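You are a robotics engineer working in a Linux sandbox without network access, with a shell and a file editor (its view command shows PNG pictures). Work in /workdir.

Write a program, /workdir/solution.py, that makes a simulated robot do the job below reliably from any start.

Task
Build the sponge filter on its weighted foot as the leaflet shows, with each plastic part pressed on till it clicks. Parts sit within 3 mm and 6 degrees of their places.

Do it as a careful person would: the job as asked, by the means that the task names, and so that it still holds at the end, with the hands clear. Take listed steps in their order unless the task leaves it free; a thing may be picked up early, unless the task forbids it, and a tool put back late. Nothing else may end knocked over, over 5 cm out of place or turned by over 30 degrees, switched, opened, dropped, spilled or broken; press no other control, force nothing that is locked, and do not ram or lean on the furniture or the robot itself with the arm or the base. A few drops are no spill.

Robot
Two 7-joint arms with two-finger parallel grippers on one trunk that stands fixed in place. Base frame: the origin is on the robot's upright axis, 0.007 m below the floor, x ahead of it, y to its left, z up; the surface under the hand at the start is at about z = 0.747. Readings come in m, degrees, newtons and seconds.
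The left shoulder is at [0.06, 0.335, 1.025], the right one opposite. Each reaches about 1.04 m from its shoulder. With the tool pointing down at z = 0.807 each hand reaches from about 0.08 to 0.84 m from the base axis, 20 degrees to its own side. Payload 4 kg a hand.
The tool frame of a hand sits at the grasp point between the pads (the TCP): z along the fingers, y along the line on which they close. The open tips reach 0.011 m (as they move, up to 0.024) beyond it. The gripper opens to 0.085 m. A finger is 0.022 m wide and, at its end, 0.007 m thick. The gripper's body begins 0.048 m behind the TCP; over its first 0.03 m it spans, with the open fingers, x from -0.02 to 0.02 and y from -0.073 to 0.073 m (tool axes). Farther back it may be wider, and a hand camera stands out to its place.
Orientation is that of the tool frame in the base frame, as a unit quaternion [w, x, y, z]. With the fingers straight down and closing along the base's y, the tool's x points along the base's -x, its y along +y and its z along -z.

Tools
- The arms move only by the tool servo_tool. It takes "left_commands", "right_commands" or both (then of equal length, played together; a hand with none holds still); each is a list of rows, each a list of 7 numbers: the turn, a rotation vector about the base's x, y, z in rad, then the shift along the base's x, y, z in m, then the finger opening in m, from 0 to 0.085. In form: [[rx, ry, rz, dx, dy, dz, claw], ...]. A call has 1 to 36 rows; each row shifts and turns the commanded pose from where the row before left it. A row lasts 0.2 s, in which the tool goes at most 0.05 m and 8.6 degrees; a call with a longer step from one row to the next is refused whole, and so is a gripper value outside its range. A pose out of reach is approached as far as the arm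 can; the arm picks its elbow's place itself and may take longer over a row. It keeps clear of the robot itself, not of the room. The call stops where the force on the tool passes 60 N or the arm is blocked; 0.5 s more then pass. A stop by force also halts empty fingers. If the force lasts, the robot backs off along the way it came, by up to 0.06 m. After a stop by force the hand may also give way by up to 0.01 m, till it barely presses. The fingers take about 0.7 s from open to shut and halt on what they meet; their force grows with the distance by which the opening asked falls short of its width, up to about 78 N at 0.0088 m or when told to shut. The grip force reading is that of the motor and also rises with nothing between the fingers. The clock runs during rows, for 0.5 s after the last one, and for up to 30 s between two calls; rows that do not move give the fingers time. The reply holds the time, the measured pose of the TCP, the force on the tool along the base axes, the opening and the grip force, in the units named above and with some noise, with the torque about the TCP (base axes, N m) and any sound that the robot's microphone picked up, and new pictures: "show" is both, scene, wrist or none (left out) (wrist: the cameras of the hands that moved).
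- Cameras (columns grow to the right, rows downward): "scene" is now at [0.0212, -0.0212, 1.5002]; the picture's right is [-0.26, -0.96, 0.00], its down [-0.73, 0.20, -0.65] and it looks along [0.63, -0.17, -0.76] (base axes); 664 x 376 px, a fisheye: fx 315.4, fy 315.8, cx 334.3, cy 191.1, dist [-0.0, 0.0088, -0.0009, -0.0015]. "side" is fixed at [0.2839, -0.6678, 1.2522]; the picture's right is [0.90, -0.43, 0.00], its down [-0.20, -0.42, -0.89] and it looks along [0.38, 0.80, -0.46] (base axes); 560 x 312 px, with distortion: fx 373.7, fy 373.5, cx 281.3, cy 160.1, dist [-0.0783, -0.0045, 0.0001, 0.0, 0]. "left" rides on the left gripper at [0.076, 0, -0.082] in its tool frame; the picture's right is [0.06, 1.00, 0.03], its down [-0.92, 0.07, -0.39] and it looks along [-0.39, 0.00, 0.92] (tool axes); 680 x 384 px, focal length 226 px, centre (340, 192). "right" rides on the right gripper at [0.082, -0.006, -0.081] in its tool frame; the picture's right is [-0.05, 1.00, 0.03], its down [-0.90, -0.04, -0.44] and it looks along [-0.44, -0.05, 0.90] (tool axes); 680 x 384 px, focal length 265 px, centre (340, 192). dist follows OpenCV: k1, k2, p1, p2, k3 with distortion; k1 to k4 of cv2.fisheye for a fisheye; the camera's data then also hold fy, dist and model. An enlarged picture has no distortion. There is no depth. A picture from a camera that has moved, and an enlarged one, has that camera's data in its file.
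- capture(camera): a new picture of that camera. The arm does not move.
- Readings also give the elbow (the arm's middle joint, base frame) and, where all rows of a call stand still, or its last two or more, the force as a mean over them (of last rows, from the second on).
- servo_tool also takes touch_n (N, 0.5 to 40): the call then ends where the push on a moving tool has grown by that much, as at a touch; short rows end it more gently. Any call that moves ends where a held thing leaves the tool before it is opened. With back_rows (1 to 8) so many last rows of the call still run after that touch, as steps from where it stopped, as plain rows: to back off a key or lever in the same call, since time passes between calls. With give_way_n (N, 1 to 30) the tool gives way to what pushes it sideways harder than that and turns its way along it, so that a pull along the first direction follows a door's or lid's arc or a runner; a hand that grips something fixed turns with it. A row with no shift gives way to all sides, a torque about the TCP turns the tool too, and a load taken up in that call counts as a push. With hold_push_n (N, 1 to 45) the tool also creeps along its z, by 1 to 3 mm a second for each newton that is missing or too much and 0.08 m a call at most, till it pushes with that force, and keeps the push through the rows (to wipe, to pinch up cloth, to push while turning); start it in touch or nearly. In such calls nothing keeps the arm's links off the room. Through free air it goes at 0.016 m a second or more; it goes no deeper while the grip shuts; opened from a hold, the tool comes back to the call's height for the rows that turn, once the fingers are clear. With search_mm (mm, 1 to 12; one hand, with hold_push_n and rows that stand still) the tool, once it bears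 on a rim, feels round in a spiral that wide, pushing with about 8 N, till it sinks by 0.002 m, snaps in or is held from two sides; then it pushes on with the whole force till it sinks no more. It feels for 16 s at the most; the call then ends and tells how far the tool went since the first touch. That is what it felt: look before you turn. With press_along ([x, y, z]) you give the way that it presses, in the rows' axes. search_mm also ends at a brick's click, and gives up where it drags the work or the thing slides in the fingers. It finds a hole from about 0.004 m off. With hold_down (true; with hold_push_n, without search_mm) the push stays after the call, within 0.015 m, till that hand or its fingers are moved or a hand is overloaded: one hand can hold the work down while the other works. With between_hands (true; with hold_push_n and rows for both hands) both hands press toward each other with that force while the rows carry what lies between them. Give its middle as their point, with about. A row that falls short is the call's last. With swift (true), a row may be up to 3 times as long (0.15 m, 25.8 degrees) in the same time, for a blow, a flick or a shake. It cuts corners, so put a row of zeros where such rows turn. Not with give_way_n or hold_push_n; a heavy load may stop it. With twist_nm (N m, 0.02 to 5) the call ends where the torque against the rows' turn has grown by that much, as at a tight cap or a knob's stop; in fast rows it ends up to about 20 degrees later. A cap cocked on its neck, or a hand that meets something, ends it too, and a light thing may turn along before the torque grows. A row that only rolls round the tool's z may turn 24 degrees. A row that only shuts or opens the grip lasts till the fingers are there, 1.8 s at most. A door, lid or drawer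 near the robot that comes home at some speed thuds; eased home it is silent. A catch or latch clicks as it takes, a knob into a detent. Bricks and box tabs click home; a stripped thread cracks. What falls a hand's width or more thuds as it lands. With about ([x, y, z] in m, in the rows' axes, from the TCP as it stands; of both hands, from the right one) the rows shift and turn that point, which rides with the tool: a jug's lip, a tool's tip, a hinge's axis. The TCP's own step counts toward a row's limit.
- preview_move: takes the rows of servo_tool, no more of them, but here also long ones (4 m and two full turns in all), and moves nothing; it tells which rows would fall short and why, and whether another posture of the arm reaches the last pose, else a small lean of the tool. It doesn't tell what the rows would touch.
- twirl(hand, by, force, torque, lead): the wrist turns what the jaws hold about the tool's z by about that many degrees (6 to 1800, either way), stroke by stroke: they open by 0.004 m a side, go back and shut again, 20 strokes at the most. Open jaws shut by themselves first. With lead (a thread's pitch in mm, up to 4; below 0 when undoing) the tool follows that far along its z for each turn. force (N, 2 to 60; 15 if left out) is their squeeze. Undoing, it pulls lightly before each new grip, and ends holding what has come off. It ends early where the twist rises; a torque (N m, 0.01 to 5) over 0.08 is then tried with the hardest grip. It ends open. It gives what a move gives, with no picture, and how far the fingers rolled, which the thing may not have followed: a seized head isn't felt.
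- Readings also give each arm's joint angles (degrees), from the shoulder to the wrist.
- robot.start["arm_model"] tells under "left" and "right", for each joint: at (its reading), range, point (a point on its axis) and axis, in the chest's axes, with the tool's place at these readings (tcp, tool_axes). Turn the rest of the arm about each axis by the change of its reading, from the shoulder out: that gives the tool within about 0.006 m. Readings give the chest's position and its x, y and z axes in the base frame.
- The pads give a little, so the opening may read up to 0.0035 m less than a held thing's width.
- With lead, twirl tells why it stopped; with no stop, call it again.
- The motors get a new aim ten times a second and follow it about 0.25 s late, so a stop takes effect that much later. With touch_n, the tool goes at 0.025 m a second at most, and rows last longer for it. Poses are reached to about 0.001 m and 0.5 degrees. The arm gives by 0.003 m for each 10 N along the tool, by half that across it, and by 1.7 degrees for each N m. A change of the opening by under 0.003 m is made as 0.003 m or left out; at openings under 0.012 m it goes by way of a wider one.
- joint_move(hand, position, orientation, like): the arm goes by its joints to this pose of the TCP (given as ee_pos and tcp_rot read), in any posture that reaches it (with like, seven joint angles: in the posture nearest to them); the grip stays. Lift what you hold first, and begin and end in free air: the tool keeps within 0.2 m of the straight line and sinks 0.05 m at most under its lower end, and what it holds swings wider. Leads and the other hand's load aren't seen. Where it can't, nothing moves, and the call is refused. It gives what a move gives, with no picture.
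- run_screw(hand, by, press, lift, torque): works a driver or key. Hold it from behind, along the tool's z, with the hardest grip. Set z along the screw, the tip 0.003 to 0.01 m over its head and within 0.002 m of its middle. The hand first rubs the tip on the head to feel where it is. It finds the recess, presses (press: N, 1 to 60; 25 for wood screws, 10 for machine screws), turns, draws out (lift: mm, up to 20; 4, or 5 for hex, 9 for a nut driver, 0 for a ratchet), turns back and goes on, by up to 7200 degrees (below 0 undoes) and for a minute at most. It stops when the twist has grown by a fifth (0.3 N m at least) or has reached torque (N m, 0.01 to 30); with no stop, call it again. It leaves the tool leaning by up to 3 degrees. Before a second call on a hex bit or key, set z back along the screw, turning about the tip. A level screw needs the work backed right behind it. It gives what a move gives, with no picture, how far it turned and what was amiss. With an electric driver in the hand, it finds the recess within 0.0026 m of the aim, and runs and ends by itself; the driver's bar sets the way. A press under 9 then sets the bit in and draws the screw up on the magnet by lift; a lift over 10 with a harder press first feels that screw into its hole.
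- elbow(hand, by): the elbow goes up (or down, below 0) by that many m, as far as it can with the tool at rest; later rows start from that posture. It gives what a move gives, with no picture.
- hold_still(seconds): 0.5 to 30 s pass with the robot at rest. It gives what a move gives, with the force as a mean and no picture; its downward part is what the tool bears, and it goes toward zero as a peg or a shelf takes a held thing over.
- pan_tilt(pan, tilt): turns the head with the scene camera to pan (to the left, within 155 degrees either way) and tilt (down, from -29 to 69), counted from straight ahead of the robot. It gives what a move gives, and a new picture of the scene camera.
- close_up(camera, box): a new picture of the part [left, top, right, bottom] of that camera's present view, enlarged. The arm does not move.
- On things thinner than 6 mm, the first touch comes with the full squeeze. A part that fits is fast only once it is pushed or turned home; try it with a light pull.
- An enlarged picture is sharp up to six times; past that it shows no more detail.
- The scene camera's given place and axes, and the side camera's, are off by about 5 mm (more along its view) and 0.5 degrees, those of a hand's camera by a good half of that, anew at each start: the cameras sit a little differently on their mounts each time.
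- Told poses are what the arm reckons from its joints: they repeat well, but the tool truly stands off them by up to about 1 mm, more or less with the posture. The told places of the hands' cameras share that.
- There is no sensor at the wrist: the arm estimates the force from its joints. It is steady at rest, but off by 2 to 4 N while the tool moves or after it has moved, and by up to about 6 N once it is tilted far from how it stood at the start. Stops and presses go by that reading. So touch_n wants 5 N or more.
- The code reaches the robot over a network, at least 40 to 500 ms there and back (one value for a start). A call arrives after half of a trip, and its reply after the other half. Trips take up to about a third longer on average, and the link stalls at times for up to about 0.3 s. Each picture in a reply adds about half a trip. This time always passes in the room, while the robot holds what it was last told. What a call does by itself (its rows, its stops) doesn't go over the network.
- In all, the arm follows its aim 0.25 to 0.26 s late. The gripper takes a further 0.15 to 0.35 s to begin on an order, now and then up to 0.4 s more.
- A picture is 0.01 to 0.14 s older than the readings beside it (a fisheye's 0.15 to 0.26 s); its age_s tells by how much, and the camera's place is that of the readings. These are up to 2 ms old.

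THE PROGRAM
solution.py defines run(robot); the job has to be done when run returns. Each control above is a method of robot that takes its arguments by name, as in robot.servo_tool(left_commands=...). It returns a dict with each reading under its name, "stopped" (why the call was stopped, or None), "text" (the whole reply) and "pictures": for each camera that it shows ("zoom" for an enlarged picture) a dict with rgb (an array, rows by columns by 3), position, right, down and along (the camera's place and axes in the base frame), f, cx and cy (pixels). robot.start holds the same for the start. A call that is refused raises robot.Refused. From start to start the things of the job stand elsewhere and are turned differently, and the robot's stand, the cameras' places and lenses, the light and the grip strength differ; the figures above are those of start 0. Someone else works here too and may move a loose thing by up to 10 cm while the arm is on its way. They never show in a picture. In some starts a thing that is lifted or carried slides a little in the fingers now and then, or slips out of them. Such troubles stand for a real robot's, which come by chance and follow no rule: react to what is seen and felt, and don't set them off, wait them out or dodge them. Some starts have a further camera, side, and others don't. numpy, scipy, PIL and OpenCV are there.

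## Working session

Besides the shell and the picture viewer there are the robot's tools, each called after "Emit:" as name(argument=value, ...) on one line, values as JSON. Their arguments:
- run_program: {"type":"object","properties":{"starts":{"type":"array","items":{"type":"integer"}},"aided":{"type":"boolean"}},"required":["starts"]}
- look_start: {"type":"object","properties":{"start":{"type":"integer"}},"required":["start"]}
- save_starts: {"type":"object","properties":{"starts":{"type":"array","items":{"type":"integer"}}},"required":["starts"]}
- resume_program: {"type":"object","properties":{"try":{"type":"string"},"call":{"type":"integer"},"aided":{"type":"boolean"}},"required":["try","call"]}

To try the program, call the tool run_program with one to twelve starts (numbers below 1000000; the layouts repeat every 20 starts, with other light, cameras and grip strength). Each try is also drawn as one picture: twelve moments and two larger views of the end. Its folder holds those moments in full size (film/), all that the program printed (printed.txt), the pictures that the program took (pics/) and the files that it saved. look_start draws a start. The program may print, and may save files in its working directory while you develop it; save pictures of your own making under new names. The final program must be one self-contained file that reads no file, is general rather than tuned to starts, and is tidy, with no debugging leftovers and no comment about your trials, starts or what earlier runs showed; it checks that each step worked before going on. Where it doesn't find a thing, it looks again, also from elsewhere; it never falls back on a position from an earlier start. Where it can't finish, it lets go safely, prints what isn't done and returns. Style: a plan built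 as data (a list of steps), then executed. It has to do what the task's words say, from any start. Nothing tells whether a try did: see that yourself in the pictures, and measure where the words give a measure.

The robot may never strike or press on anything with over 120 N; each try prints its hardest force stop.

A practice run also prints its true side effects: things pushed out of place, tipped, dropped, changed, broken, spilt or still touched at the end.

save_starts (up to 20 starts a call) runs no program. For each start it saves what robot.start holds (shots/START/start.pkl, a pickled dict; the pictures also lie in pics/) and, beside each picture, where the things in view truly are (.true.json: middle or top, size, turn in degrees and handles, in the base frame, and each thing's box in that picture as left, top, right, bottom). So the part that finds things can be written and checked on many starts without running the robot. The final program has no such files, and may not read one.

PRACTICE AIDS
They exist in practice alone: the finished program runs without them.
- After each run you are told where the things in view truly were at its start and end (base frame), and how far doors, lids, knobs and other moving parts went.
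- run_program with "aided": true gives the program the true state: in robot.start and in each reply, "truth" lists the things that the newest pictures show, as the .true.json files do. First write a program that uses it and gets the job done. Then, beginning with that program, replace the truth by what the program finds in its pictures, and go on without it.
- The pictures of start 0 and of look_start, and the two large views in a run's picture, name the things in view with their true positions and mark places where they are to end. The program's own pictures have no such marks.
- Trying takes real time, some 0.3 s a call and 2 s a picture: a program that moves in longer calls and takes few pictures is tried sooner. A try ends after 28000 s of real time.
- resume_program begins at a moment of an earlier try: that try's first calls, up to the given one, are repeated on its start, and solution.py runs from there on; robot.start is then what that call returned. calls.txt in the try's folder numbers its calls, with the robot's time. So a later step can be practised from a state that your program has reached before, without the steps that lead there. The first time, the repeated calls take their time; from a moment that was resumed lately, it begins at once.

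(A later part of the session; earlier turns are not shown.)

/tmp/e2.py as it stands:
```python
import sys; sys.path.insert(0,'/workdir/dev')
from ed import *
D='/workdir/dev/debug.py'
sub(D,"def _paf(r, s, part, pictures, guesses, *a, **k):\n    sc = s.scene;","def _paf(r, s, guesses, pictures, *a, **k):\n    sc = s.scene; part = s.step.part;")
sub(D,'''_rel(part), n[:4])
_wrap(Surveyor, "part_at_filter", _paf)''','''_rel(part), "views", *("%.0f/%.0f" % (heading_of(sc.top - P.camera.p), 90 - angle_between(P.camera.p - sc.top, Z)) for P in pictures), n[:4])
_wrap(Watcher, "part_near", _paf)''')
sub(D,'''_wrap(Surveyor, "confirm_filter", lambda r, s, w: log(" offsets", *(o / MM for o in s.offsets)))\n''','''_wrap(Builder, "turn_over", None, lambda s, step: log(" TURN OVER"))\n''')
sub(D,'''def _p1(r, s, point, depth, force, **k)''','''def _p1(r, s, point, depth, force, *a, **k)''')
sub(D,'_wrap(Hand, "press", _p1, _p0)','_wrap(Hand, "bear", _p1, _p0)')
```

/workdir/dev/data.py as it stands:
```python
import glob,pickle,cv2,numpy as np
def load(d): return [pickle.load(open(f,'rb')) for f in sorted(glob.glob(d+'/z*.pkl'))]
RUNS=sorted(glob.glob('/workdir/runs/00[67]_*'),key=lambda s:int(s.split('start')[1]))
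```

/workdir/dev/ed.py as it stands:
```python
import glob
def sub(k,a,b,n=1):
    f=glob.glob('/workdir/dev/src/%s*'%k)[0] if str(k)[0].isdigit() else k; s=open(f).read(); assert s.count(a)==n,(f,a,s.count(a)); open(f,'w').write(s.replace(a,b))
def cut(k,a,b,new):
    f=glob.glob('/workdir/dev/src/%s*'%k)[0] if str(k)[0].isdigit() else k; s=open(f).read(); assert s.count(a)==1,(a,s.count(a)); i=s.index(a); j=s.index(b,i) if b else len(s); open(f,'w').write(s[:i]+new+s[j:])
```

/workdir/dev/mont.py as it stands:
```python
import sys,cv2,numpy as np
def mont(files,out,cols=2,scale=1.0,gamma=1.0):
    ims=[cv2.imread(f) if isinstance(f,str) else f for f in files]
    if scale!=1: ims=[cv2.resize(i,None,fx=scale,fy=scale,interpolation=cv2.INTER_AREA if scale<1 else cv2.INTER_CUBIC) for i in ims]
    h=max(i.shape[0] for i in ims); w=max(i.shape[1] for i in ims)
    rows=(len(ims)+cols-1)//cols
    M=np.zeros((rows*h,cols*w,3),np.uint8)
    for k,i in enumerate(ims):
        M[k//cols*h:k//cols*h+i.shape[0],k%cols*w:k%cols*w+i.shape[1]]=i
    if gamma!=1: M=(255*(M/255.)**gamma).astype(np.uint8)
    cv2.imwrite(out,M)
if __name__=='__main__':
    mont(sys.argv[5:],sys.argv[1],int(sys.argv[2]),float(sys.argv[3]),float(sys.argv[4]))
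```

```bash
cd /workdir && cat dev/fake.py dev/e2.py; ls runs/034_start39 | head -30; ls runs/034_start39/*.png
```

```text
exec(open('/workdir/dev/dv.py').read())
np.set_printoptions(precision=1)
class FakeRobot:
    class Refused(Exception): pass
    def __init__(s): s.start=pickle.load(open('/workdir/shots/0/start.pkl','rb')); s.log=[]
    def put(s,side,joints):
        t=s.arms[side].stance(np.array(joints,float))[2]
        return {'stopped':None,side+'_joint angles':list(joints),side+'_ee_pos':t.p,side+'_tcp_rot':np.roll(Rotation.from_matrix(t.R).as_quat(),1)}
    def joint_move(s,hand,position,orientation,like): s.log.append((hand,np.round(np.array(position)*1000),np.round(like))); return s.put(hand,like)
    def servo_tool(s,**k):
        side=[h for h in('left','right') if h+'_commands' in k][0]; return {'stopped':None,side+'_finger_gap':k[side+'_commands'][-1][6]}
def fake(path=None):
    r=FakeRobot(); b=Builder(r); r.arms={h.side:h.arm for h in b.hands}; part=None
    for h in b.hands: b.link.readings.update(r.put(h.side,h.arm.posture(h.rest,0)))
    if path:
        st,k=pickle.load(open(path,'rb')); sc=b.scene; A=(*PARTS,*BOARDS); P=lambda p:p and Pose(*p); part=PARTS[k]
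        sc.level,sc.bare,sc.clutter,sc.foot,sc.leaflet=st['level'],st['bare'],st['clutter'],P(st['foot']),P(st['leaflet'])
        sc.built={A[k]:P(v) for k,v in st['built'].items()}; sc.measured={A[k]:P(v) for k,v in st['measured'].items()}
        sc.sighted={A[k]:[Sighting(1,P(v),np.array([.02,0,1.5]))] for k,v in st['sighted'].items()}; sc.pegs={0:[P(v) for v in st['pegs']]}
        sc.fast=[t for t in sc.built if t not in RINGS and t is not STONE]
    return r,b,part
exec(open('/workdir/dev/fake.py').read())
r,b,part=fake('runs/028_start20/d006_scene.pkl'); L,R=b.hands; sc=b.scene
step=build_plan(RINGS)[0]
g=b.mounting_grasp(step,b.hands,alike_poses(CORE,sc.measured[CORE])); sc.forget(CORE)
R.load=Load(CORE,g.hold.inverse,g.width,g.opening,g.pose); b.link.readings['right_finger_gap']=.0216
over=Pose(g.goal.R,sc.foot.p+(step.mouth+HOVER)*Z)@g.hold
b.link.readings.update(r.put('right',R.arm.posture(over,np.array([12,51,-6,102,46,-41,-17]),20)))
b.link.readings.update(r.put('left',[40,67,-5,130,-27,-92,-4]))
print(R.pose.p,R.joints)
relief,others=sc.relief(),KDTree(R.cloud(R.joints))
def parts(j):
    c=L.cloud(j); return np.array([relief.clearance(c,0*Z,18)[0]-.012,others.query(c)[0].min()-.035])/MM
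goal=L.arm.stance(np.array([-14,63,0,105,83,-73,-13.]))[2]

t=time.time(); L.travel(goal); print(time.time()-t,*r.log,sep='\n')
for run,n,side in (('028_start24',44,'left'),):
    r,b,part=fake('runs/%s/d%03d_scene.pkl'%(run,n)); step=[s for s in build_plan(RINGS) if s.part is part][0]
    g=b.mounting_grasp(step,b.hands,alike_poses(part,b.scene.measured[part])); h=g.hand; h.grip(g.opening)
    goal=h.raised(g.tool); print(h.side,goal.p,g.tool.p,h.arm.posture(goal,h.joints),h.arm.posture(g.tool,h.joints))
    t=time.time(); h.travel(goal); print(time.time()-t,*r.log,sep='\n')
calls.txt
d001_map.jpg
d002_meas_weighted_foot.jpg
d003_map.jpg
d004_meas_slotted_core.jpg
d005_meas_board.jpg
d006_scene.pkl
d007_again.jpg
d008_again.jpg
d009_at_slotted_core.jpg
d010_map.jpg
d011_meas_slotted_core.jpg
d012_meas_board.jpg
d013_scene.pkl
d014_again.jpg
d015_again.jpg
d016_at_slotted_core.jpg
d017_map.jpg
d018_meas_slotted_core.jpg
d019_meas_board.jpg
d020_scene.pkl
d021_again.jpg
d022_again.jpg
film
film.png
log.txt
pics
printed.txt
solution.py
runs/034_start39/film.png
```

```bash
cd /workdir && dev/L 034_start50 ' jm | pr | follow True|calib' | tail -50
```

```text
1548.6 pressed 9.4 of 9.0
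1556.8 ! servo_tool None heard snap
1558.2 pressed 5.2 of 8.0
1572.5 INSPECT 0.74 sup [68. 76.] d [-0.1 0.1 -0.6] [-0.2 0.1 -0.] rel [-0.1 0.2 133.1] TRUE[0. 0. 133.] 0  views -70/25 -30/25 d092
1572.5 ===== outlet spout
1597.0 map spou:.95/.59 inle:.54/.38 boar:1.25/1.23 boar:1.23/1.22 2.0s d093
1617.9 measured outlet spout 0.66 err[3.2 -6. -1.4] tilt 0.1/0 3.4s d094
1617.9 GRASP outlet spout right cost 1.2 w 27/41 in tool [-18.8 -0. 22.7] pick tilt 55 roll -0 place tilt 55 hd 55 1.1s 95
1627.9 again 0.62 [-0.2 -0.8 0.3] err[3. -6.8 -1.1] tilt 0.1/0 d096
1632.9 again 0.73 [0.3 -0.1 0.3] err[3.3 -6.9 -0.8] tilt 0.2/0 d097
1638.7 check gap 26.5 of 27.0 asked 22.0 F 30
1660.6 held 0.70 sup [75. 77.] d [0. 0. -0.6] [0.1 0.2 -0.1] rel [1.5 -0. 221.9] TRUE[4. 6. 222.] 0  views 62/79 -60/26 -20/26 d098
1676.0 held 0.70 sup [69. 78.] d [-0.2 0. -0.1] [-0. -0. -0.1] rel [-0.1 -0.2 192.7] TRUE[3. 6. 193.] 0  views 61/77 -20/26 -70/26 d099
1687.9 pressed 9.6 of 9.0
1691.9 ! servo_tool None heard snap
1693.3 pressed 3.8 of 7.5
1707.1 INSPECT 0.68 sup [76. 75.] d [-0.3 -0.4 -0.2] [-0.1 0.1 -1.6] rel [-0.1 0.2 179.7] TRUE[3. 6. 179.] 0  views -60/26 -20/26 d100
1707.1 ===== air inlet
1728.4 map inle:.44/.39 boar:1.25/1.23 boar:1.23/1.16 1.1s d101
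1748.2 measured air inlet 0.20 NONE 3.5s d102
1760.1 map inle:.46/.41 boar:1.25/1.23 boar:1.23/1.21 1.0s d103
1780.1 measured air inlet 0.19 NONE 3.4s d104
1800.7 measured air inlet 0.23 NONE 3.4s d105
1827.9 measured air inlet 0.22 NONE 3.2s d106
1889.8 SETBACK the air inlet is not to be found
1897.4 map inle:.46/.36 boar:1.25/1.23 boar:1.23/1.21 1.0s d107
1918.2 measured air inlet 0.19 NONE 3.4s d108
1929.8 map inle:.54/.38 boar:1.25/1.23 boar:1.23/1.21 1.0s d109
1953.6 measured air inlet 0.62 err[-0.2 0.5 -1.1] tilt 90.1/90 3.4s d110
1953.6 measured board 0.86 err[-0.1 0.2 -5.] tilt 0.0/0 1.0s d111
1953.6 pegs 2
1953.6 GRASP none air inlet 0.2s 112
1953.6 GRASP none air inlet 0.3s 113
1953.6 DEBUGERR ValueError: tuple.index(x): x not in tuple
1953.6 SETBACK there is no room to take the air inlet
1971.8 map inle:.45/.40 boar:1.25/1.23 boar:1.23/1.21 1.0s d115
1992.3 measured air inlet 0.18 NONE 3.2s d116
2003.6 map inle:.45/.40 boar:1.25/1.23 boar:1.23/1.11 1.1s d117
2023.7 measured air inlet 0.19 NONE 3.4s d118
2044.2 measured air inlet 0.23 NONE 3.2s d119
2104.2 SETBACK the air inlet is not to be found
2111.6 map inle:.46/.38 boar:1.25/1.23 boar:1.23/1.21 1.0s d120
2132.7 measured air inlet 0.20 NONE 3.2s d121
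2144.4 map inle:.45/.41 boar:1.25/1.23 boar:1.23/1.21 1.0s d122
2166.6 measured air inlet 0.16 NONE 3.2s d123
2188.1 measured air inlet 0.26 NONE 3.3s d124
2215.0 measured air inlet 0.29 NONE 3.0s d125
2274.9 SETBACK the air inlet is not to be found
2274.9 CRASH limit
2274.9 END real 2525 cpu 311
```

```bash
cd /workdir && python3 dev/mont.py v/a.png 1 1 1 runs/034_start50/d110_*.jpg runs/034_start50/d102_*.jpg runs/034_start50/d111_*.jpg; dev/L 034_start50 ' jm | pr | follow True|calib' | grep -E " map " | cut -c1-170 | head -12; cat dev/src/40_*.py
```

```text
 35.1 map foot:.69/.66 spon:1.09/.58 spon:1.24/.68 ring:1.03/.34 core:1.20/.60 cap:1.04/.39 spou:.83/.60 tube:.79/.38 ston:.44/.20 inle:.47/.38 boar:1.10/1.09 boar:1.06/1
 70.1 map spon:1.08/.59 spon:1.23/.70 ring:1.04/.36 core:1.18/.60 cap:1.02/.40 spou:.81/.58 tube:.79/.35 ston:.43 inle:.53/.45 boar:1.10/1.08 boar:1.06/1.04 4.2s d003
 304.4 map spon:1.08/.58 spon:1.24/.70 ring:1.04/.34 cap:1.03/.38 spou:.82/.58 tube:.79/.37 ston:1.00 inle:.46/.37 boar:1.12/1.06 boar:1.06/1.04 3.4s d016
 444.6 map spon:1.08/.59 spon:1.23/.71 cap:1.03/.40 spou:.82/.57 tube:.79/.33 ston:1.00 inle:.52/.45 boar:1.16/1.12 boar:1.13/1.13 3.0s d026
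 578.4 map spon:1.23/.69 cap:1.03/.39 spou:.82/.59 tube:.79/.33 ston:1.00 inle:.52/.39 boar:1.15/1.12 boar:1.13/1.13 3.1s d035
 759.3 map cap:1.04/.39 spou:.82/.58 tube:.79/.36 ston:1.00 inle:.45/.36 boar:1.23/1.22 boar:1.13/1.12 2.6s d046
 891.8 map cap:1.04/.39 spou:.81/.59 tube:.79/.37 inle:.45/.40 boar:1.23/1.21 boar:1.15/.87 2.5s d055
1048.4 map spou:.82/.59 tube:.79/.37 inle:.45/.38 boar:1.23/1.16 boar:1.17/1.16 2.1s d064
1197.6 map spou:.81/.59 inle:.45/.39 boar:1.23/1.16 boar:1.17/1.16 1.9s d073
1597.0 map spou:.95/.59 inle:.54/.38 boar:1.25/1.23 boar:1.23/1.22 2.0s d093
1728.4 map inle:.44/.39 boar:1.25/1.23 boar:1.23/1.16 1.1s d101
1760.1 map inle:.46/.41 boar:1.25/1.23 boar:1.23/1.21 1.0s d103
# ---------------------------------------------------------------- finding the things in pictures

WORK_AREA = (0.25, 1.1), (-0.85, 0.8)


@dataclass
class Sighting:
    """Where a thing seems to be from one eye, with the share of its picture that agrees."""

    score: float
    pose: Pose
    eye: np.ndarray

    def middle_when(self, thing, R, level):
        """The point of the line of sight at which the thing's middle is if it rests turned by R."""
        ray = self.pose @ thing.shape.middle - self.eye
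        under = 0 if thing is FOOT or thing in BOARDS else BOARD_HEIGHT / 2
        return self.eye + ray * (level + under + thing.shape.rest_height(R) - self.eye[2]) / ray[2]


def peaks(response, least, share, radius, count):
    """The middles of the highest hills of a response, each cut off at this share of its height."""
    found = []
    while len(found) < count and response.max() > least:
        _, height, _, top = cv2.minMaxLoc(response)
        near = cv2.circle(np.zeros(response.shape, np.uint8), top, int(radius), 1, -1)
        hills = cv2.connectedComponents(near * (response > share * height))[1]
        hill = hills == hills[top[::-1]]
        response[grown(np.uint8(hill), 3) > 0] = 0
        found.append(np.argwhere(hill).mean(0)[::-1])
    return found


class TableMap:
    """Close-ups from one place, joined to a picture of the table's plane at 1 mm a pixel and evened out in light."""

    def __init__(self, pictures, level):
        (near, far), (right, left) = WORK_AREA
        eye = pictures[0].camera.p
        chart = Picture(np.zeros((round((far - near) / MM), round((left - right) / MM), 3), np.float32),
                        Pose(np.c_[-Y, -X, -Z], eye), (eye[2] - level) / MM, np.array([left - eye[1], far - eye[0]]) / MM)
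        self.chart, self.level = chart, level
        self.points = chart.on_level(np.dstack(np.meshgrid(*map(np.arange, chart.size))), level)
        total = np.full((*self.points.shape[:2], 1), 1e-6, np.float32)
        for picture in pictures:
            pixels = np.float32(picture.project(self.points))
            weight = replace(picture, image=depth_in(np.pad(np.ones(picture.size[::-1] - 2), 1)).clip(0, 40))
            weight = weight.sample(pixels)[..., None]
            chart.image += picture.sample(pixels) * weight
            total += weight
        chart.image /= total
        self.open = total[..., 0] >= 1
        for screen in pictures[0].screens:
            self.cover(*screen)
        self.even_out()
        chart.image[total[..., 0] < 1] = 1

    def even_out(self):
        small = cv2.resize(self.chart.image * self.open[..., None], None, fx=0.125, fy=0.125, interpolation=cv2.INTER_AREA)
        light = np.ones_like(small)
        for sigma in (20, 12, 8):
            bare = (np.linalg.norm(tones(small / light) / (0.35, 0.09, 0.09), axis=2, keepdims=True) < 1).repeat(3, 2)
            light = (blurred(small * bare, sigma) + 0.01 * light) / (blurred(bare, sigma) + 0.01)
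        self.chart.image /= cv2.resize(light, tuple(self.chart.size))

    def cover(self, shape, pose):
        self.open &= grown(self.chart.silhouette(shape, pose), 5) == 0

    def claim(self, thing, pose):
        """Take the pixels of this thing out of the search for others."""
        inside = grown(self.chart.silhouette(thing.shape, pose), 3) > 0
        self.open[inside] &= thing.colour(self.chart.image[inside]) < 0.2

    def colour_spots(self, thing):
        """Pixels round which the thing's colour gathers in about its size."""
        likeness = thing.colour(blurred(self.chart.image, 1)[::2, ::2]) * self.open[::2, ::2]
        size = thing.shape.radius / (2 * MM)
        return peaks(blurred(likeness, 0.7 * size) - blurred(likeness, 2 * size), 0.06, 0.35, thing.shape.reach / MM, 4)

    def circle_spots(self, thing):
        """Pixels round which edges form a circle as wide as the thing."""
        maps = edge_maps(blurred(self.chart.image, 1)[::2, ::2])
        rim = np.round(circle(thing.shape.radius / (2 * MM), 0, 16)).astype(int)
        response = np.mean([np.roll(grown(maps[k % 8], 1), (-v, -u), (0, 1)) for k, (u, v, _) in enumerate(rim)], 0)
        return peaks(blurred(response, 0.7) * (depth_in(self.open) > 10)[::2, ::2], 0.3, 0.7, thing.shape.radius / MM, 2)

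    def sightings(self, thing):
        """The thing tried in all its rests at its likely spots; the best come first."""
        spots = self.colour_spots(thing)
        if thing in (FOOT, *RINGS):
            spots += [spot for spot in self.circle_spots(thing) if all(np.linalg.norm(spot - s) > 8 for s in spots)]
        score = attrgetter("score")
        return sorted((max((self.sighting(thing, rest, 2 * spot) for rest in thing.rests), key=score) for spot in spots),
                      key=score, reverse=True)

    def sighting(self, thing, rest, pixel):
        shape, eye, turns = thing.shape, self.chart.camera.p, thing.turns(*rest, 3 if thing in BOARDS else 12)
        rough = Sighting(0, shape.centred(turns[0], self.chart.on_level(pixel, self.level)), eye)
        step, slack = max(shape.reach / 40, 0.8 * MM), min(0.5 * shape.reach, 0.04)
        score, pose = search(shape, [self.chart], rough.middle_when(thing, turns[0], self.level), turns,
                             offsets_within((slack, slack, 0), step), thing.colour, step)[0]
        return Sighting(score * (1 if rest[0] == thing.rests[0][0] else 0.9), pose, eye)

    def bare_points(self):
        """Points of the table with nothing round them."""
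        bare = np.linalg.norm(tones(blurred(self.chart.image, 2)) / (0.5, 0.1, 0.1), axis=2) < 1
        return self.points[::20, ::20][depth_in(np.pad((bare & self.open)[:-1], ((0, 1), (0, 0))))[::20, ::20] > 25]

    def clutter(self):
        """Points that cover all else of some size on the table, each thing taken for a heap."""
        odd = np.linalg.norm(tones(blurred(self.chart.image, 2)) / (1.1, 0.25, 0.25), axis=2) > 1
        heaps = grown(np.uint8(depth_in(odd & self.open) > 12), 12)
        heights = np.minimum(15 + 1.5 * depth_in(heaps), 110) * MM
        return (self.points + heights[..., None] * Z)[::6, ::6][heaps[::6, ::6] > 0]


def colour_share(thing, pose, pictures):
    shares = [thing.colour(picture.sample(pixels)) for picture in pictures
              if len(pixels := picture.surface(thing.shape, pose))]
    return np.concatenate([[0.0], *shares]).mean()


def merit(thing, fit, pictures):
    """How well edges and colour bear a fit out, from 0 to 1."""
    return fit.support * (0.7 + 0.3 * colour_share(thing, fit.pose, pictures))


SURE = 0.4
ON_THE_LEVEL = {"shift": np.array([0.02, 0.02, 0.0001]), "swing": np.array([0.03, 0.03, 10])}


def best_poses(hits, count):
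    return [pose for _, pose in sorted(hits, key=first, reverse=True)[:count]]


def best_fit(thing, guesses, pictures, **doubts):
    """Refine each of these poses: the merit and the pose of the best fit."""
    span = max(2 * MM, thing.shape.reach / 20)
    fits = [refine([Fit(thing.shape, pose, **doubts)], pictures, span)[0] for pose in guesses]
    return max(((merit(thing, fit, pictures), fit.pose) for fit in fits), key=first)


def measured_pose(thing, sighting, pictures, level):
    """The thing's pose in pictures from two places, or None if it isn't about where it was sighted."""
    slack, step, doubts = (0.035, 0.035, 0.02) if thing is FOOT else (0.018, 0.018, 0.012), 12, {}
    if thing in BOARDS:
        slack, step, doubts = (0.02, 0.02, 0), 3, ON_THE_LEVEL
    offsets = offsets_within(slack, max(thing.shape.reach / 28, 0.8 * MM))
    hits, best = [], (0, None)
    for rests in (thing.rests, thing.leans):
        if rests and best[0] < 0.65:
            for turns in (thing.turns(*rest, step) for rest in rests):
                middle = sighting.middle_when(thing, turns[0], level)
                hits += search(thing.shape, pictures, middle, turns, offsets, thing.colour)[:2]
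            best = best_fit(thing, best_poses(hits, 5), pictures, **doubts)
    if best[0] < 0.75:
        nudges = offsets_within((1, 1, 0), 1) * max(thing.shape.reach / 20, MM)
        best = best_fit(thing, map(best[1].shifted, nudges), pictures, **doubts)
    if best[0] < SURE:
        return None
    return core_right_way_up(best[1], pictures) if thing is CORE else best[1]


def core_right_way_up(pose, pictures):
    """The core's slots come nearer to its lower end than to its upper one."""
    def slots_near_lower_end(pose):
        points = pose @ np.vstack([circle(10.8 * MM, z * MM, 90) for z in (14, 16, 18)])
        return sum(np.abs(np.diff(picture.sample(picture.project(points))[:, 1]))
                   @ picture.behind((CORE.shape, pose)).shows(points)[1:] for picture in pictures)

    if pose.z[2] > 0.9:
        return pose
    return max(pose, pose @ CORE.end_for_end, key=slots_near_lower_end)


def find_pegs(board, pictures):
    """The poses of the pairs of pegs that stand on the board."""
    ends = [board @ Pose(turn(Z, angle)) for angle in (0, 180)]
    fits = [refine([Fit(PEGS, end, 2 * MM, 0.5)], pictures)[0] for end in ends]
    return [fit.pose for fit in fits if fit.support > 0.25]


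def find_leaflet(picture, places):
    """The rough pose of the leaflet at one of these places, or None. It is known by its dark first and last drawings."""
    light = replace(picture, image=blurred(tones(picture.image)[..., 0], 4 * MM * picture.scale(places.mean(0))))
    ink = (PANELS[[0, -1], None] + offsets_within((0.025, 0, 0), 0.025) - 0.01 * Z).reshape(-1, 3)
    paper = (PANELS[1:-1, None] + grid((-0.034, 0.034), [0], (-0.015, 0.008))).reshape(-1, 3)
    hits = []
    for yaw in range(-126, -53, 3):
        R = turn(Z, yaw) @ turn(X, -LEAFLET_LEAN)
        dark, white = (light.sample(picture.project(places[:, None] + probes @ R.T)) for probes in (ink, paper))
        scores = white.mean(1) - 2 * white.std(1) - dark.mean(1) - dark.std(1)
        hits.append((scores.max(), Pose(R, places[scores.argmax()])))
    score, pose = max(hits, key=first)
    return pose if score > 0.4 else None


def fitted_leaflet(picture, rough):
    turns = [turn(Z, yaw) @ rough.R for yaw in range(-12, 13)]
    hits = search(LEAFLET, [picture], rough @ LEAFLET.middle, turns, offsets_within((0.03, 0.03, 0), 2 * MM), pixel=2.5 * MM)
    return refine([Fit(LEAFLET, hits[0][1], **ON_THE_LEVEL)], [picture], 4 * MM)[0].pose


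def read_ring_order(picture, leaflet):
    """The rings in the order of the panels that bring them in, each drawn in the middle of its panel."""
    drawn = {CERAMIC: (-0.5, 0.1, -0.2), COARSE: (-1.1, -0.8, 0.6), FINE: (-1.4, 0, 0)}

    def tone(panel, aside):
        patch = PANELS[panel - 1] + aside * X + offsets_within((0.01, 0, 0.006), 2 * MM)
        return np.median(tones(picture.sample(picture.project(leaflet @ patch))), 0)

    seen = np.array([tone(panel, 0) - tone(panel, -0.036) for panel in RING_PANELS])
    return min(itertools.permutations(RINGS), key=lambda order: ((seen - [drawn[part] for part in order]) ** 2).sum())
```

View /workdir/v/a.png

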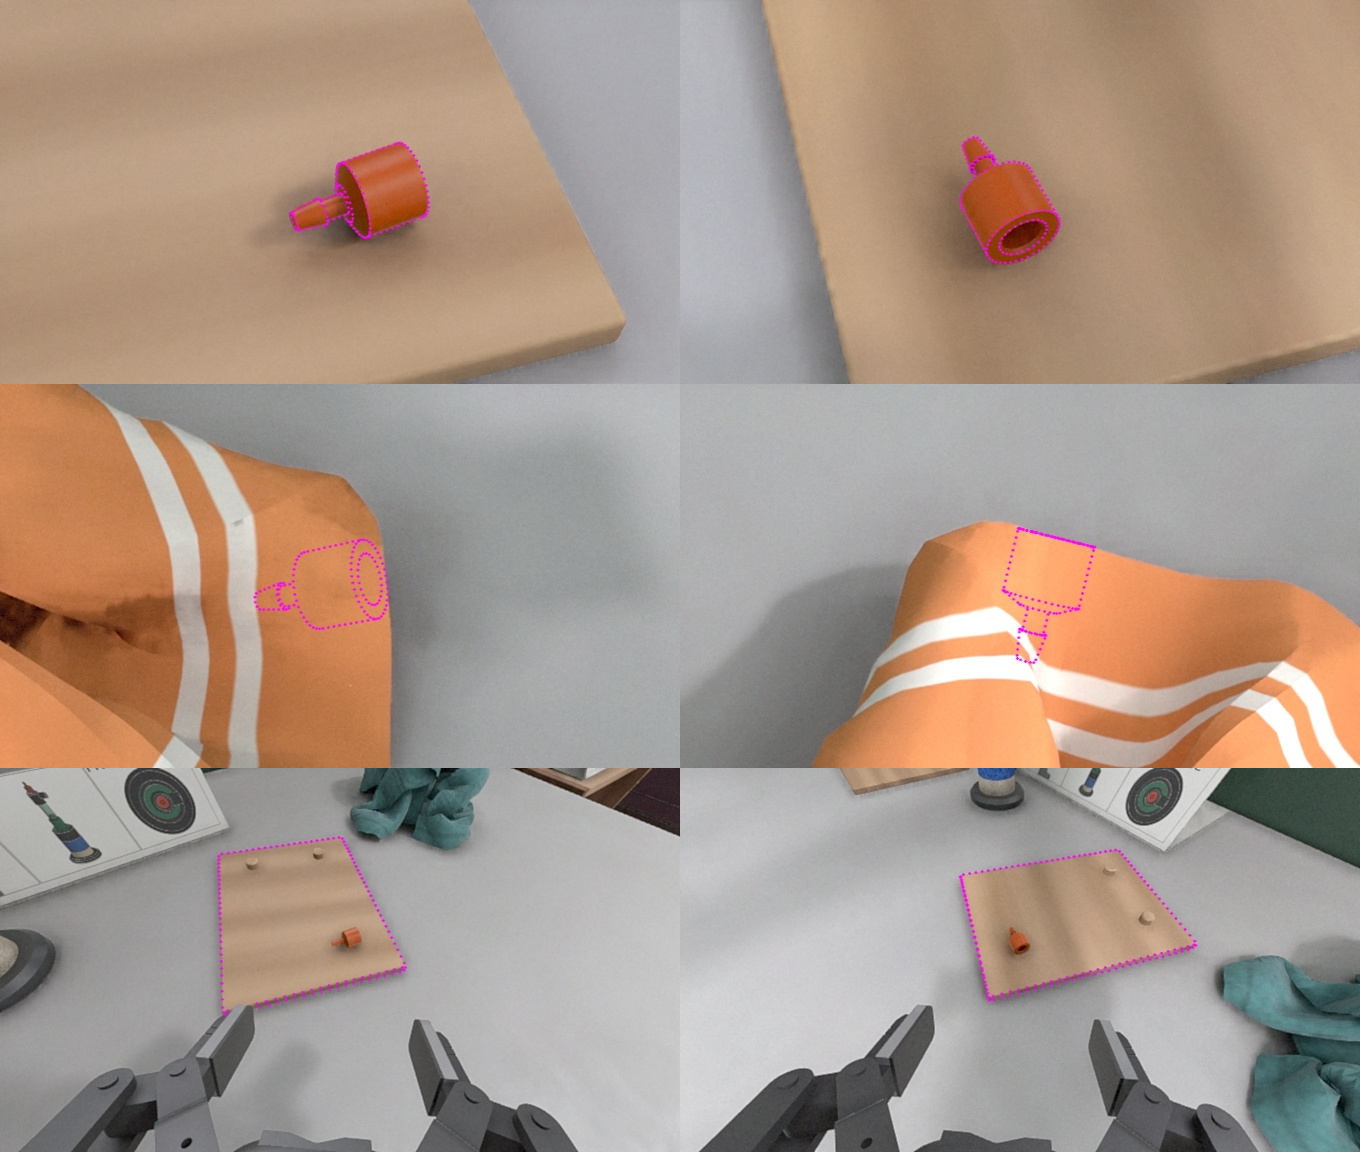

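View /workdir/runs/034_start50/d101_map.jpg

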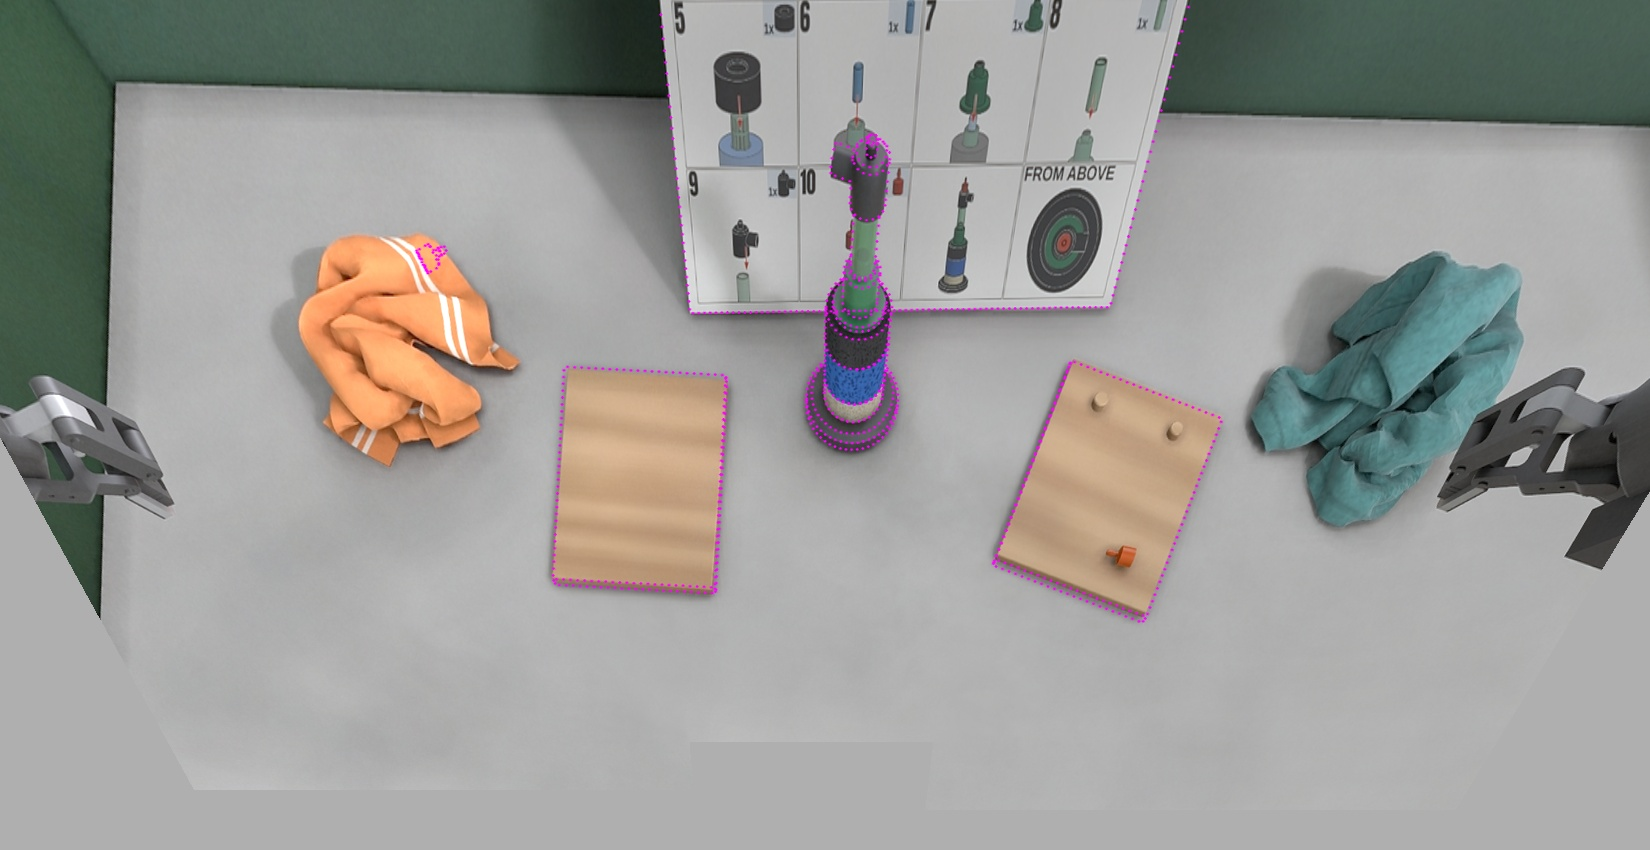

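```bash
cd /workdir && cat dev/runpics.py dev/dv.py; cat dev/src/20_*.py; tail -30 runs/034_start50/calls.txt | cut -c1-200 | head -8; ls runs/034_start50/pics | tail -8
```

```text
exec(open('/workdir/dev/fake.py').read())
import json,re
_r,_b,_=fake(); MOUNT={h.side:h.mount for h in _b.hands}
def calib(run):
    out={}
    for l in open(run+'/log.txt'):
        m=re.match(r'.*calib (\w+) \[(.*)\] \[(.*)\]',l)
        if m: out[m[1]]=Pose(Rotation.from_rotvec(np.radians(np.array(m[3].split(),float))).as_matrix(),np.array(m[2].split(),float)*MM)
    return out
def shot(path):
    d=json.load(open(path+'.json')); d['rgb']=cv2.imread(path+'.png')[...,::-1]; return d
def hand_views(run):
    """[(n, side, whole, [zooms])]"""
    cal=calib(run); out=[]
    for f in sorted(glob.glob(run+'/pics/*.png')):
        n,k=os.path.basename(f)[:-4].split('_')
        if n=='000': continue
        if k=='zoom': out[-1][3].append(f[:-4])
        else: out.append((n,k,f[:-4],[]))
    return [v for v in out if v[1] in cal],cal
def load_view(v,cal,doubt):
    s=shot(v[2]); T=camera_pose(s)@MOUNT[v[1]].inverse; corr=T@cal[v[1]].inverse@T.inverse
    mk=lambda s:Picture(np.float32(s['rgb'])/150,corr@camera_pose(s),s['f'],np.array([s['cx'],s['cy']])-.5,doubt=doubt,screens=((gripper(85)[2],T),))
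    W=mk(s); Zs=balanced(W,[mk(shot(z)) for z in v[3]],.74)
    pts=grid(spaced(.4,.8,.02),spaced(-.4,.4,.02),[.74]); W.image/=commonest_colour(W.sample(W.project(pts[W.shows(pts)])))
    return W,Zs
import sys,glob,pickle,time; sys.path.insert(0,'/workdir/dev')
for f in sorted(glob.glob('/workdir/dev/src/*.py')): exec(compile(open(f).read(),f,'exec'))
from data import *; from mont import mont
np.set_printoptions(precision=2,suppress=True,linewidth=200)
def pic(p,fix=None,white=None):
    cam=Pose(Rotation.from_matrix(np.c_[p['right'],p['down'],p['along']]).as_matrix(),p['position'])
    if fix is not None:
        T=Pose(p['tcp'][1],p['tcp'][0]); cam=T@fix@T.inverse@cam
    return Picture((p['rgb']/(150. if white is None else white)).astype('f'),cam,p['f'],np.array((p['cx']-.5,p['cy']-.5)),fisheye=p.get('dist') if p.get('model')=='fisheye' else None)
def draw(P,items,k=2,half=None,step=None,gain=150,gam=0.7):
    im=cv2.resize((255*np.clip(P.image*gain/255,0,1)**gam).astype('uint8')[...,::-1],None,fx=k,fy=k,interpolation=cv2.INTER_CUBIC if k>=1 else cv2.INTER_AREA)
    for s,pose in items:
        _,px,_=P.outline(s,pose,step or 5/k/P.scale(pose@s.middle))
        for u in px: cv2.circle(im,tuple(np.round(((u+.5)*k-.5)*16).astype(int)),10,(255,0,255),-1,cv2.LINE_AA,4)
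    if half:
        s,pose=items[0]; c=P.project(pose@s.middle)*k
        im=cv2.getRectSubPix(im,(2*half,2*half),tuple(map(float,c)))
    return im
import os
if os.path.exists('/workdir/v/a.png'): os.remove('/workdir/v/a.png')

NAMES={'weighted filter foot':FOOT,**{p.name:p for p in PARTS[1:]}}
def balanced(F,Ps,level):
    pts=grid(spaced(.4,.8,.02),spaced(-.5,.4,.02),[level]); pts=pts[F.shows(pts)]
    F=replace(F,image=F.image/commonest_colour(F.sample(F.project(pts))))
    for P in Ps:
        uv=grid(np.arange(10,P.size[0]-10,12),np.arange(10,P.size[1]-10,12))
        P.image*=np.median(F.sample(F.project(P.camera.p+P.ray(uv)))/(P.sample(uv)+1e-3),0)
    return Ps
# ---------------------------------------------------------------- pictures and model fitting

EDGE_CONTRAST = 0.035


@dataclass
class Picture:
    """A picture in which the table is about (1, 1, 1).

    Screens are (shape, pose) of what may be in the way; doubt is how far off the camera's place may be.
    """

    image: np.ndarray
    camera: Pose
    f: float
    centre: np.ndarray
    screens: tuple = ()
    doubt: float = 0.01 * MM
    fisheye: list = None

    @property
    def size(self):
        return np.array(self.image.shape[1::-1])

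    def behind(self, *screens):
        return replace(self, screens=(*self.screens, *screens))

    def shifted(self, by):
        """The picture as if the camera, and all that is in its way, stood elsewhere."""
        return replace(self, camera=self.camera.shifted(by), screens=[(shape, pose.shifted(by)) for shape, pose in self.screens])

    def project(self, points):
        q = (points - self.camera.p) @ self.camera.R
        flat = q[..., :2] / np.maximum(q[..., 2:], 0.005)
        if self.fisheye is not None:
            angle = np.arctan(np.linalg.norm(flat, axis=-1, keepdims=True))
            flat = unit(flat) * angle * np.polyval([*self.fisheye[::-1], 1], angle ** 2)
        return self.f * flat + self.centre

    def ray(self, pixels):
        q = (np.asarray(pixels) - self.centre) / self.f
        return q @ self.camera.R[:, :2].T + self.camera.z

    def on_level(self, pixels, z):
        ray = self.ray(pixels)
        return self.camera.p + ray * (z - self.camera.p[2]) / ray[..., 2:]

    def scale(self, point):
        """Pixels to a metre at this point."""
        return self.f / ((point - self.camera.p) @ self.camera.z)

    def firmness(self, point):
        """The inverse covariance of the camera's place, which is least sure along the view of this point."""
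        ray = unit(point - self.camera.p)
        return (np.eye(3) - 0.9 * np.outer(ray, ray)) / self.doubt ** 2

    def shows(self, points):
        pixels = self.project(points)
        seen = ((pixels > 3) & (pixels < self.size - 4)).all(1)
        for shape, pose in self.screens:
            seen &= ~shape.hides(pose, self.camera.p, points)
        return seen

    def sample(self, pixels):
        u, v = np.atleast_2d(*np.moveaxis(pixels.astype(np.float32), -1, 0))
        colours = cv2.remap(self.image, u, v, cv2.INTER_LINEAR, borderMode=cv2.BORDER_REPLICATE)
        return colours.reshape(pixels.shape[:-1] + self.image.shape[2:])

    def window(self, point, half, pixel):
        """The square of this half width round a point, resampled to this pixel size (both in m)."""
        shrink = pixel * self.scale(point)
        count = int(2 * half / pixel) | 1
        corner = self.project(point) - shrink * (count // 2)
        image = cv2.GaussianBlur(self.image, (0, 0), 0.4 * shrink) if shrink > 1.3 else self.image
        image = cv2.warpAffine(image, np.c_[shrink * np.eye(2), corner], (count, count),
                               flags=cv2.INTER_LINEAR | cv2.WARP_INVERSE_MAP, borderMode=cv2.BORDER_REPLICATE)
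        return replace(self, image=image, f=self.f / shrink, centre=(self.centre - corner) / shrink)

    def silhouette(self, shape, pose):
        mask = np.zeros(self.image.shape[:2], np.uint8)
        for hull in shape.hulls:
            pixels = np.round(np.clip(self.project(pose @ hull), -2e4, 2e4) * 16).astype(np.int32)
            cv2.fillConvexPoly(mask, cv2.convexHull(pixels), 1, shift=4)
        return mask

    def outline(self, shape, pose, step):
        """The points of the shape's visible edges, their pixels and the edges' normals in the picture."""
        points, tangents = shape.edges(pose, self.camera.p, step)
        seen = self.shows(points)
        points, tangents = points[seen], tangents[seen]
        pixels = self.project(points)
        along = unit(self.project(points + 0.1 * MM * tangents) - pixels)
        return points, pixels, np.c_[-along[:, 1], along[:, 0]]

    def surface(self, shape, pose):
        """Pixels spread over what can be seen of the shape."""
        points = pose @ thinned(shape.skin, 701)
        return self.project(points[self.behind((shape, pose)).shows(points)])

    def nearest_edges(self, pixels, normals, span):
        """For each pixel, the offset along its normal to the likeliest edge within the span, and how sure that is."""
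        offsets = np.arange(-np.ceil(span) - 2, np.ceil(span) + 2.1, 0.5)
        line = pixels[:, None] + offsets[:, None] * normals[:, None]
        along = np.c_[normals[:, 1], -normals[:, 0]][:, None]
        colours = np.mean([self.sample(line + k * along) for k in (-2, -1, 0, 1, 2)], 0)
        slope = np.linalg.norm(colours[:, 3:] - colours[:, :-3], axis=2)
        contrast = (slope / (np.linalg.norm(colours[:, 3:] + colours[:, :-3], axis=2) / 2 + 0.3))[:, 1:-1]
        before, here, after = slope[:, :-2], slope[:, 1:-1], slope[:, 2:]
        place = (offsets[1:-4] + 0.75) + 0.25 * (after - before) / np.maximum(2 * here - before - after, 1e-6)
        sure = contrast ** 2 / (contrast ** 2 + EDGE_CONTRAST ** 2) * (here >= before) * (here > after)
        place = np.where(sure > 0, place, 0)
        best = np.arange(len(pixels)), (sure * contrast ** 0.3 * np.exp(-(place / span) ** 2)).argmax(1)
        return place[best], sure[best]


@dataclass
class Fit:
    """A shape at a pose that may be off by shift (m) along and by swing (degrees) about these axes.

    Once it is refined, support is the share of its edges that the pictures show.
    """

    shape: Shape
    pose: Pose
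    shift: object = 0.02
    swing: object = 30
    axes: np.ndarray = field(default_factory=lambda: np.eye(3))
    support: float = 0.0

    @property
    def middle(self):
        return self.pose @ self.shape.middle

    @property
    def firmness(self):
        frame = np.kron(np.eye(2), self.axes)
        return frame / np.r_[np.radians(self.swing) * np.ones(3), self.shift * np.ones(3)] ** 2 @ frame.T


def refine(guesses, pictures, span=2 * MM):
    """Fit the guesses to the edges in the pictures, which may each slide by about their doubt."""
    fits = [replace(guess) for guess in guesses]
    prior = block_diag(*(fit.firmness for fit in fits), *(picture.firmness(fits[0].middle) for picture in pictures))
    state = np.zeros(len(prior))
    for share in (1, 1, 0.7, 0.5, 0.35, 0.25, 0, 0, 0):
        normal, right = prior.copy(), -prior @ state
        for i, fit in enumerate(fits):
            met = [[0.0] * 3]
            for k, picture in enumerate(pictures):
                columns = np.r_[6 * i + np.arange(6), 6 * len(fits) + 3 * k + np.arange(3)]
                slide = state[columns[6:]]
                others = [(other.shape, other.pose.shifted(slide)) for other in fits if other is not fit]
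                scale = picture.scale(fit.middle)
                points, pixels, normals = picture.behind(*others).outline(fit.shape, fit.pose.shifted(slide), 5 / scale)
                if len(points) < 8:
                    continue
                reach = max(share * span * scale, 2.5)
                offsets, sure = picture.nearest_edges(pixels, normals, reach)
                lean = ((pixels - picture.centre) * normals).sum(1) / picture.f
                pull = (np.c_[normals, -lean] @ picture.camera.R.T) * picture.scale(points)[:, None]
                rows = np.c_[np.cross(points - fit.middle, pull), pull, pull]
                weights = sure / (1 + (2.5 * offsets / reach) ** 2) ** 2 / reach ** 2
                normal[np.ix_(columns, columns)] += rows.T @ (rows * weights[:, None])
                right[columns] += rows.T @ (offsets * weights)
                met.append(sure * np.exp(-(offsets / max(1.2, 0.25 * MM * scale)) ** 2))
            fit.support = np.concatenate(met).mean()
        change = np.linalg.solve(normal, right)
        state += change
        for fit, (swing, shift) in zip(fits, change[:6 * len(fits)].reshape(-1, 2, 3)):
            fit.pose = fit.pose.turned(cv2.Rodrigues(swing)[0], fit.middle).shifted(shift)
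    return fits


def blurred(image, sigma):
    return cv2.GaussianBlur(np.float32(image), (0, 0), sigma)


def grown(mask, pixels):
    return cv2.dilate(mask, cv2.getStructuringElement(cv2.MORPH_ELLIPSE, (2 * pixels + 1,) * 2))


def depth_in(mask):
    """How far each pixel lies inside the mask."""
    return cv2.distanceTransform(np.uint8(mask), cv2.DIST_L2, 5)


def edge_maps(image):
    """For each of eight directions of the normal, how much each pixel looks like such an edge."""
    image = blurred(image, 0.6)
    gx, gy = cv2.Sobel(image, -1, 1, 0, scale=1 / 8), cv2.Sobel(image, -1, 0, 1, scale=1 / 8)
    xx, xy, yy = (gx * gx).sum(2), (gx * gy).sum(2), (gy * gy).sum(2)
    power = xx + yy + 1e-9
    sure = power / (power + (EDGE_CONTRAST * (np.linalg.norm(image, axis=2) + 0.3)) ** 2)
    angles = np.arange(8) * np.pi / 8
    return [blurred(sure * ((c * c * xx + 2 * c * s * xy + s * s * yy) / power) ** 4, 0.7)
            for c, s in zip(np.cos(angles), np.sin(angles))]


class Matcher:
    """Scores a shape in one picture for small offsets of its middle, by edges and by colour."""

    def __init__(self, shape, picture, middle, offsets, colour, pixel):
        self.shape, self.whole, self.middle, self.colour, self.pixel = shape, picture, middle, colour, pixel
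        shifts = (picture.project(middle + offsets) - picture.project(middle)) / (pixel * picture.scale(middle))
        shifts = shifts.clip(-70, 70)
        self.slack = int(np.abs(shifts).max()) + 1
        self.shifts = tuple(np.round(shifts).astype(int).T[::-1] + self.slack)
        stretch = np.linalg.norm(picture.ray(picture.project(middle)))
        self.view = picture.window(middle, 1.3 * stretch * shape.reach + (self.slack + 7) * pixel, pixel)
        maps = edge_maps(self.view.image) + ([np.float32(colour(self.view.image))] if colour else [])
        self.maps = np.lib.stride_tricks.sliding_window_view(np.array(maps), (2 * self.slack + 1,) * 2, (1, 2))

    def mean(self, channels, pixels):
        u, v = np.clip(np.round(pixels).astype(int) - self.slack, 0, self.maps.shape[1] - 1).T
        return self.maps[channels, v, u].sum(0) / (len(pixels) + 3)

    def colour_in(self, mask):
        pixels = thinned(np.argwhere(mask)[:, ::-1], 97)
        points = self.view.camera.p + self.view.ray(pixels) * self.view.f / self.view.scale(self.middle)
        return self.mean(8, pixels[self.whole.shows(points)])

    def scores(self, R):
        pose = self.shape.centred(R, self.middle)
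        points, _, normals = self.whole.outline(self.shape, pose, 2.5 * self.pixel)
        channels = np.round(np.arctan2(normals[:, 1], normals[:, 0]) * 8 / np.pi).astype(int) % 8
        score = self.mean(channels, self.view.project(points))
        if self.colour:
            mask = self.view.silhouette(self.shape, pose)
            score = score + 0.6 * (self.colour_in(mask) - self.colour_in(grown(mask, 4) - grown(mask, 1)))
        return grown(score, round(self.whole.doubt / self.pixel))[self.shifts]


def search(shape, pictures, middle, turns, offsets, colour=None, pixel=None):
    """Try the shape in each of the turns with its middle at each of the offsets: (score, pose), the best first."""
    matchers = [Matcher(shape, picture, middle, offsets, colour, pixel or shape.reach / 28) for picture in pictures]
    hits = []
    for R in turns:
        scores = np.mean([matcher.scores(R) for matcher in matchers], 0)
        hits.append((scores.max(), shape.centred(R, middle + offsets[scores == scores.max()].mean(0))))
    return sorted(hits, key=first, reverse=True)


def offsets_within(extents, step):
    return grid(*(spaced(-extent, extent, step) for extent in extents))


def tones(image):
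    """Lightness, redness and blueness of each pixel, as logarithms; all three are 0 for the table."""
    r, g, b = np.moveaxis(np.log((image + 0.05) / 1.05), -1, 0)
    return np.stack([(r + g + b) / 3, r - g, b - g], -1)


def colour_within(lightness, redness, blueness):
    """A function that tells, from 0 to 1, how well pixels keep within these ranges of tones."""
    low, high = np.float32([lightness, redness, blueness]).T

    def likeness(image):
        seen = tones(image)
        beyond = np.maximum(low - seen, seen - high).clip(0) / np.float32([0.2, 0.06, 0.06])
        return np.exp(-(beyond ** 2).sum(-1))

    return likeness


def commonest_colour(colours):
    """The colour round which most of these colours lie."""
    spread = tones(colours / np.median(colours)) / (0.25, 0.05, 0.05)
    near = np.linalg.norm(thinned(spread, 150)[:, None] - spread, axis=2) < 1.5
    return np.median(colours[near[near.sum(1).argmax()]], 0) + 1e-3
1223 2222.1 s joint_move
1224 2222.5 s capture
1225 2226.8 s joint_move
1226 2227.1 s capture
1227 2230.5 s joint_move
1228 2230.8 s capture
1229 2233.6 s joint_move
1230 2233.9 s capture
993_right.json
993_right.png
994_zoom.json
994_zoom.png
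997_right.json
997_right.png
998_zoom.json
998_zoom.png
```

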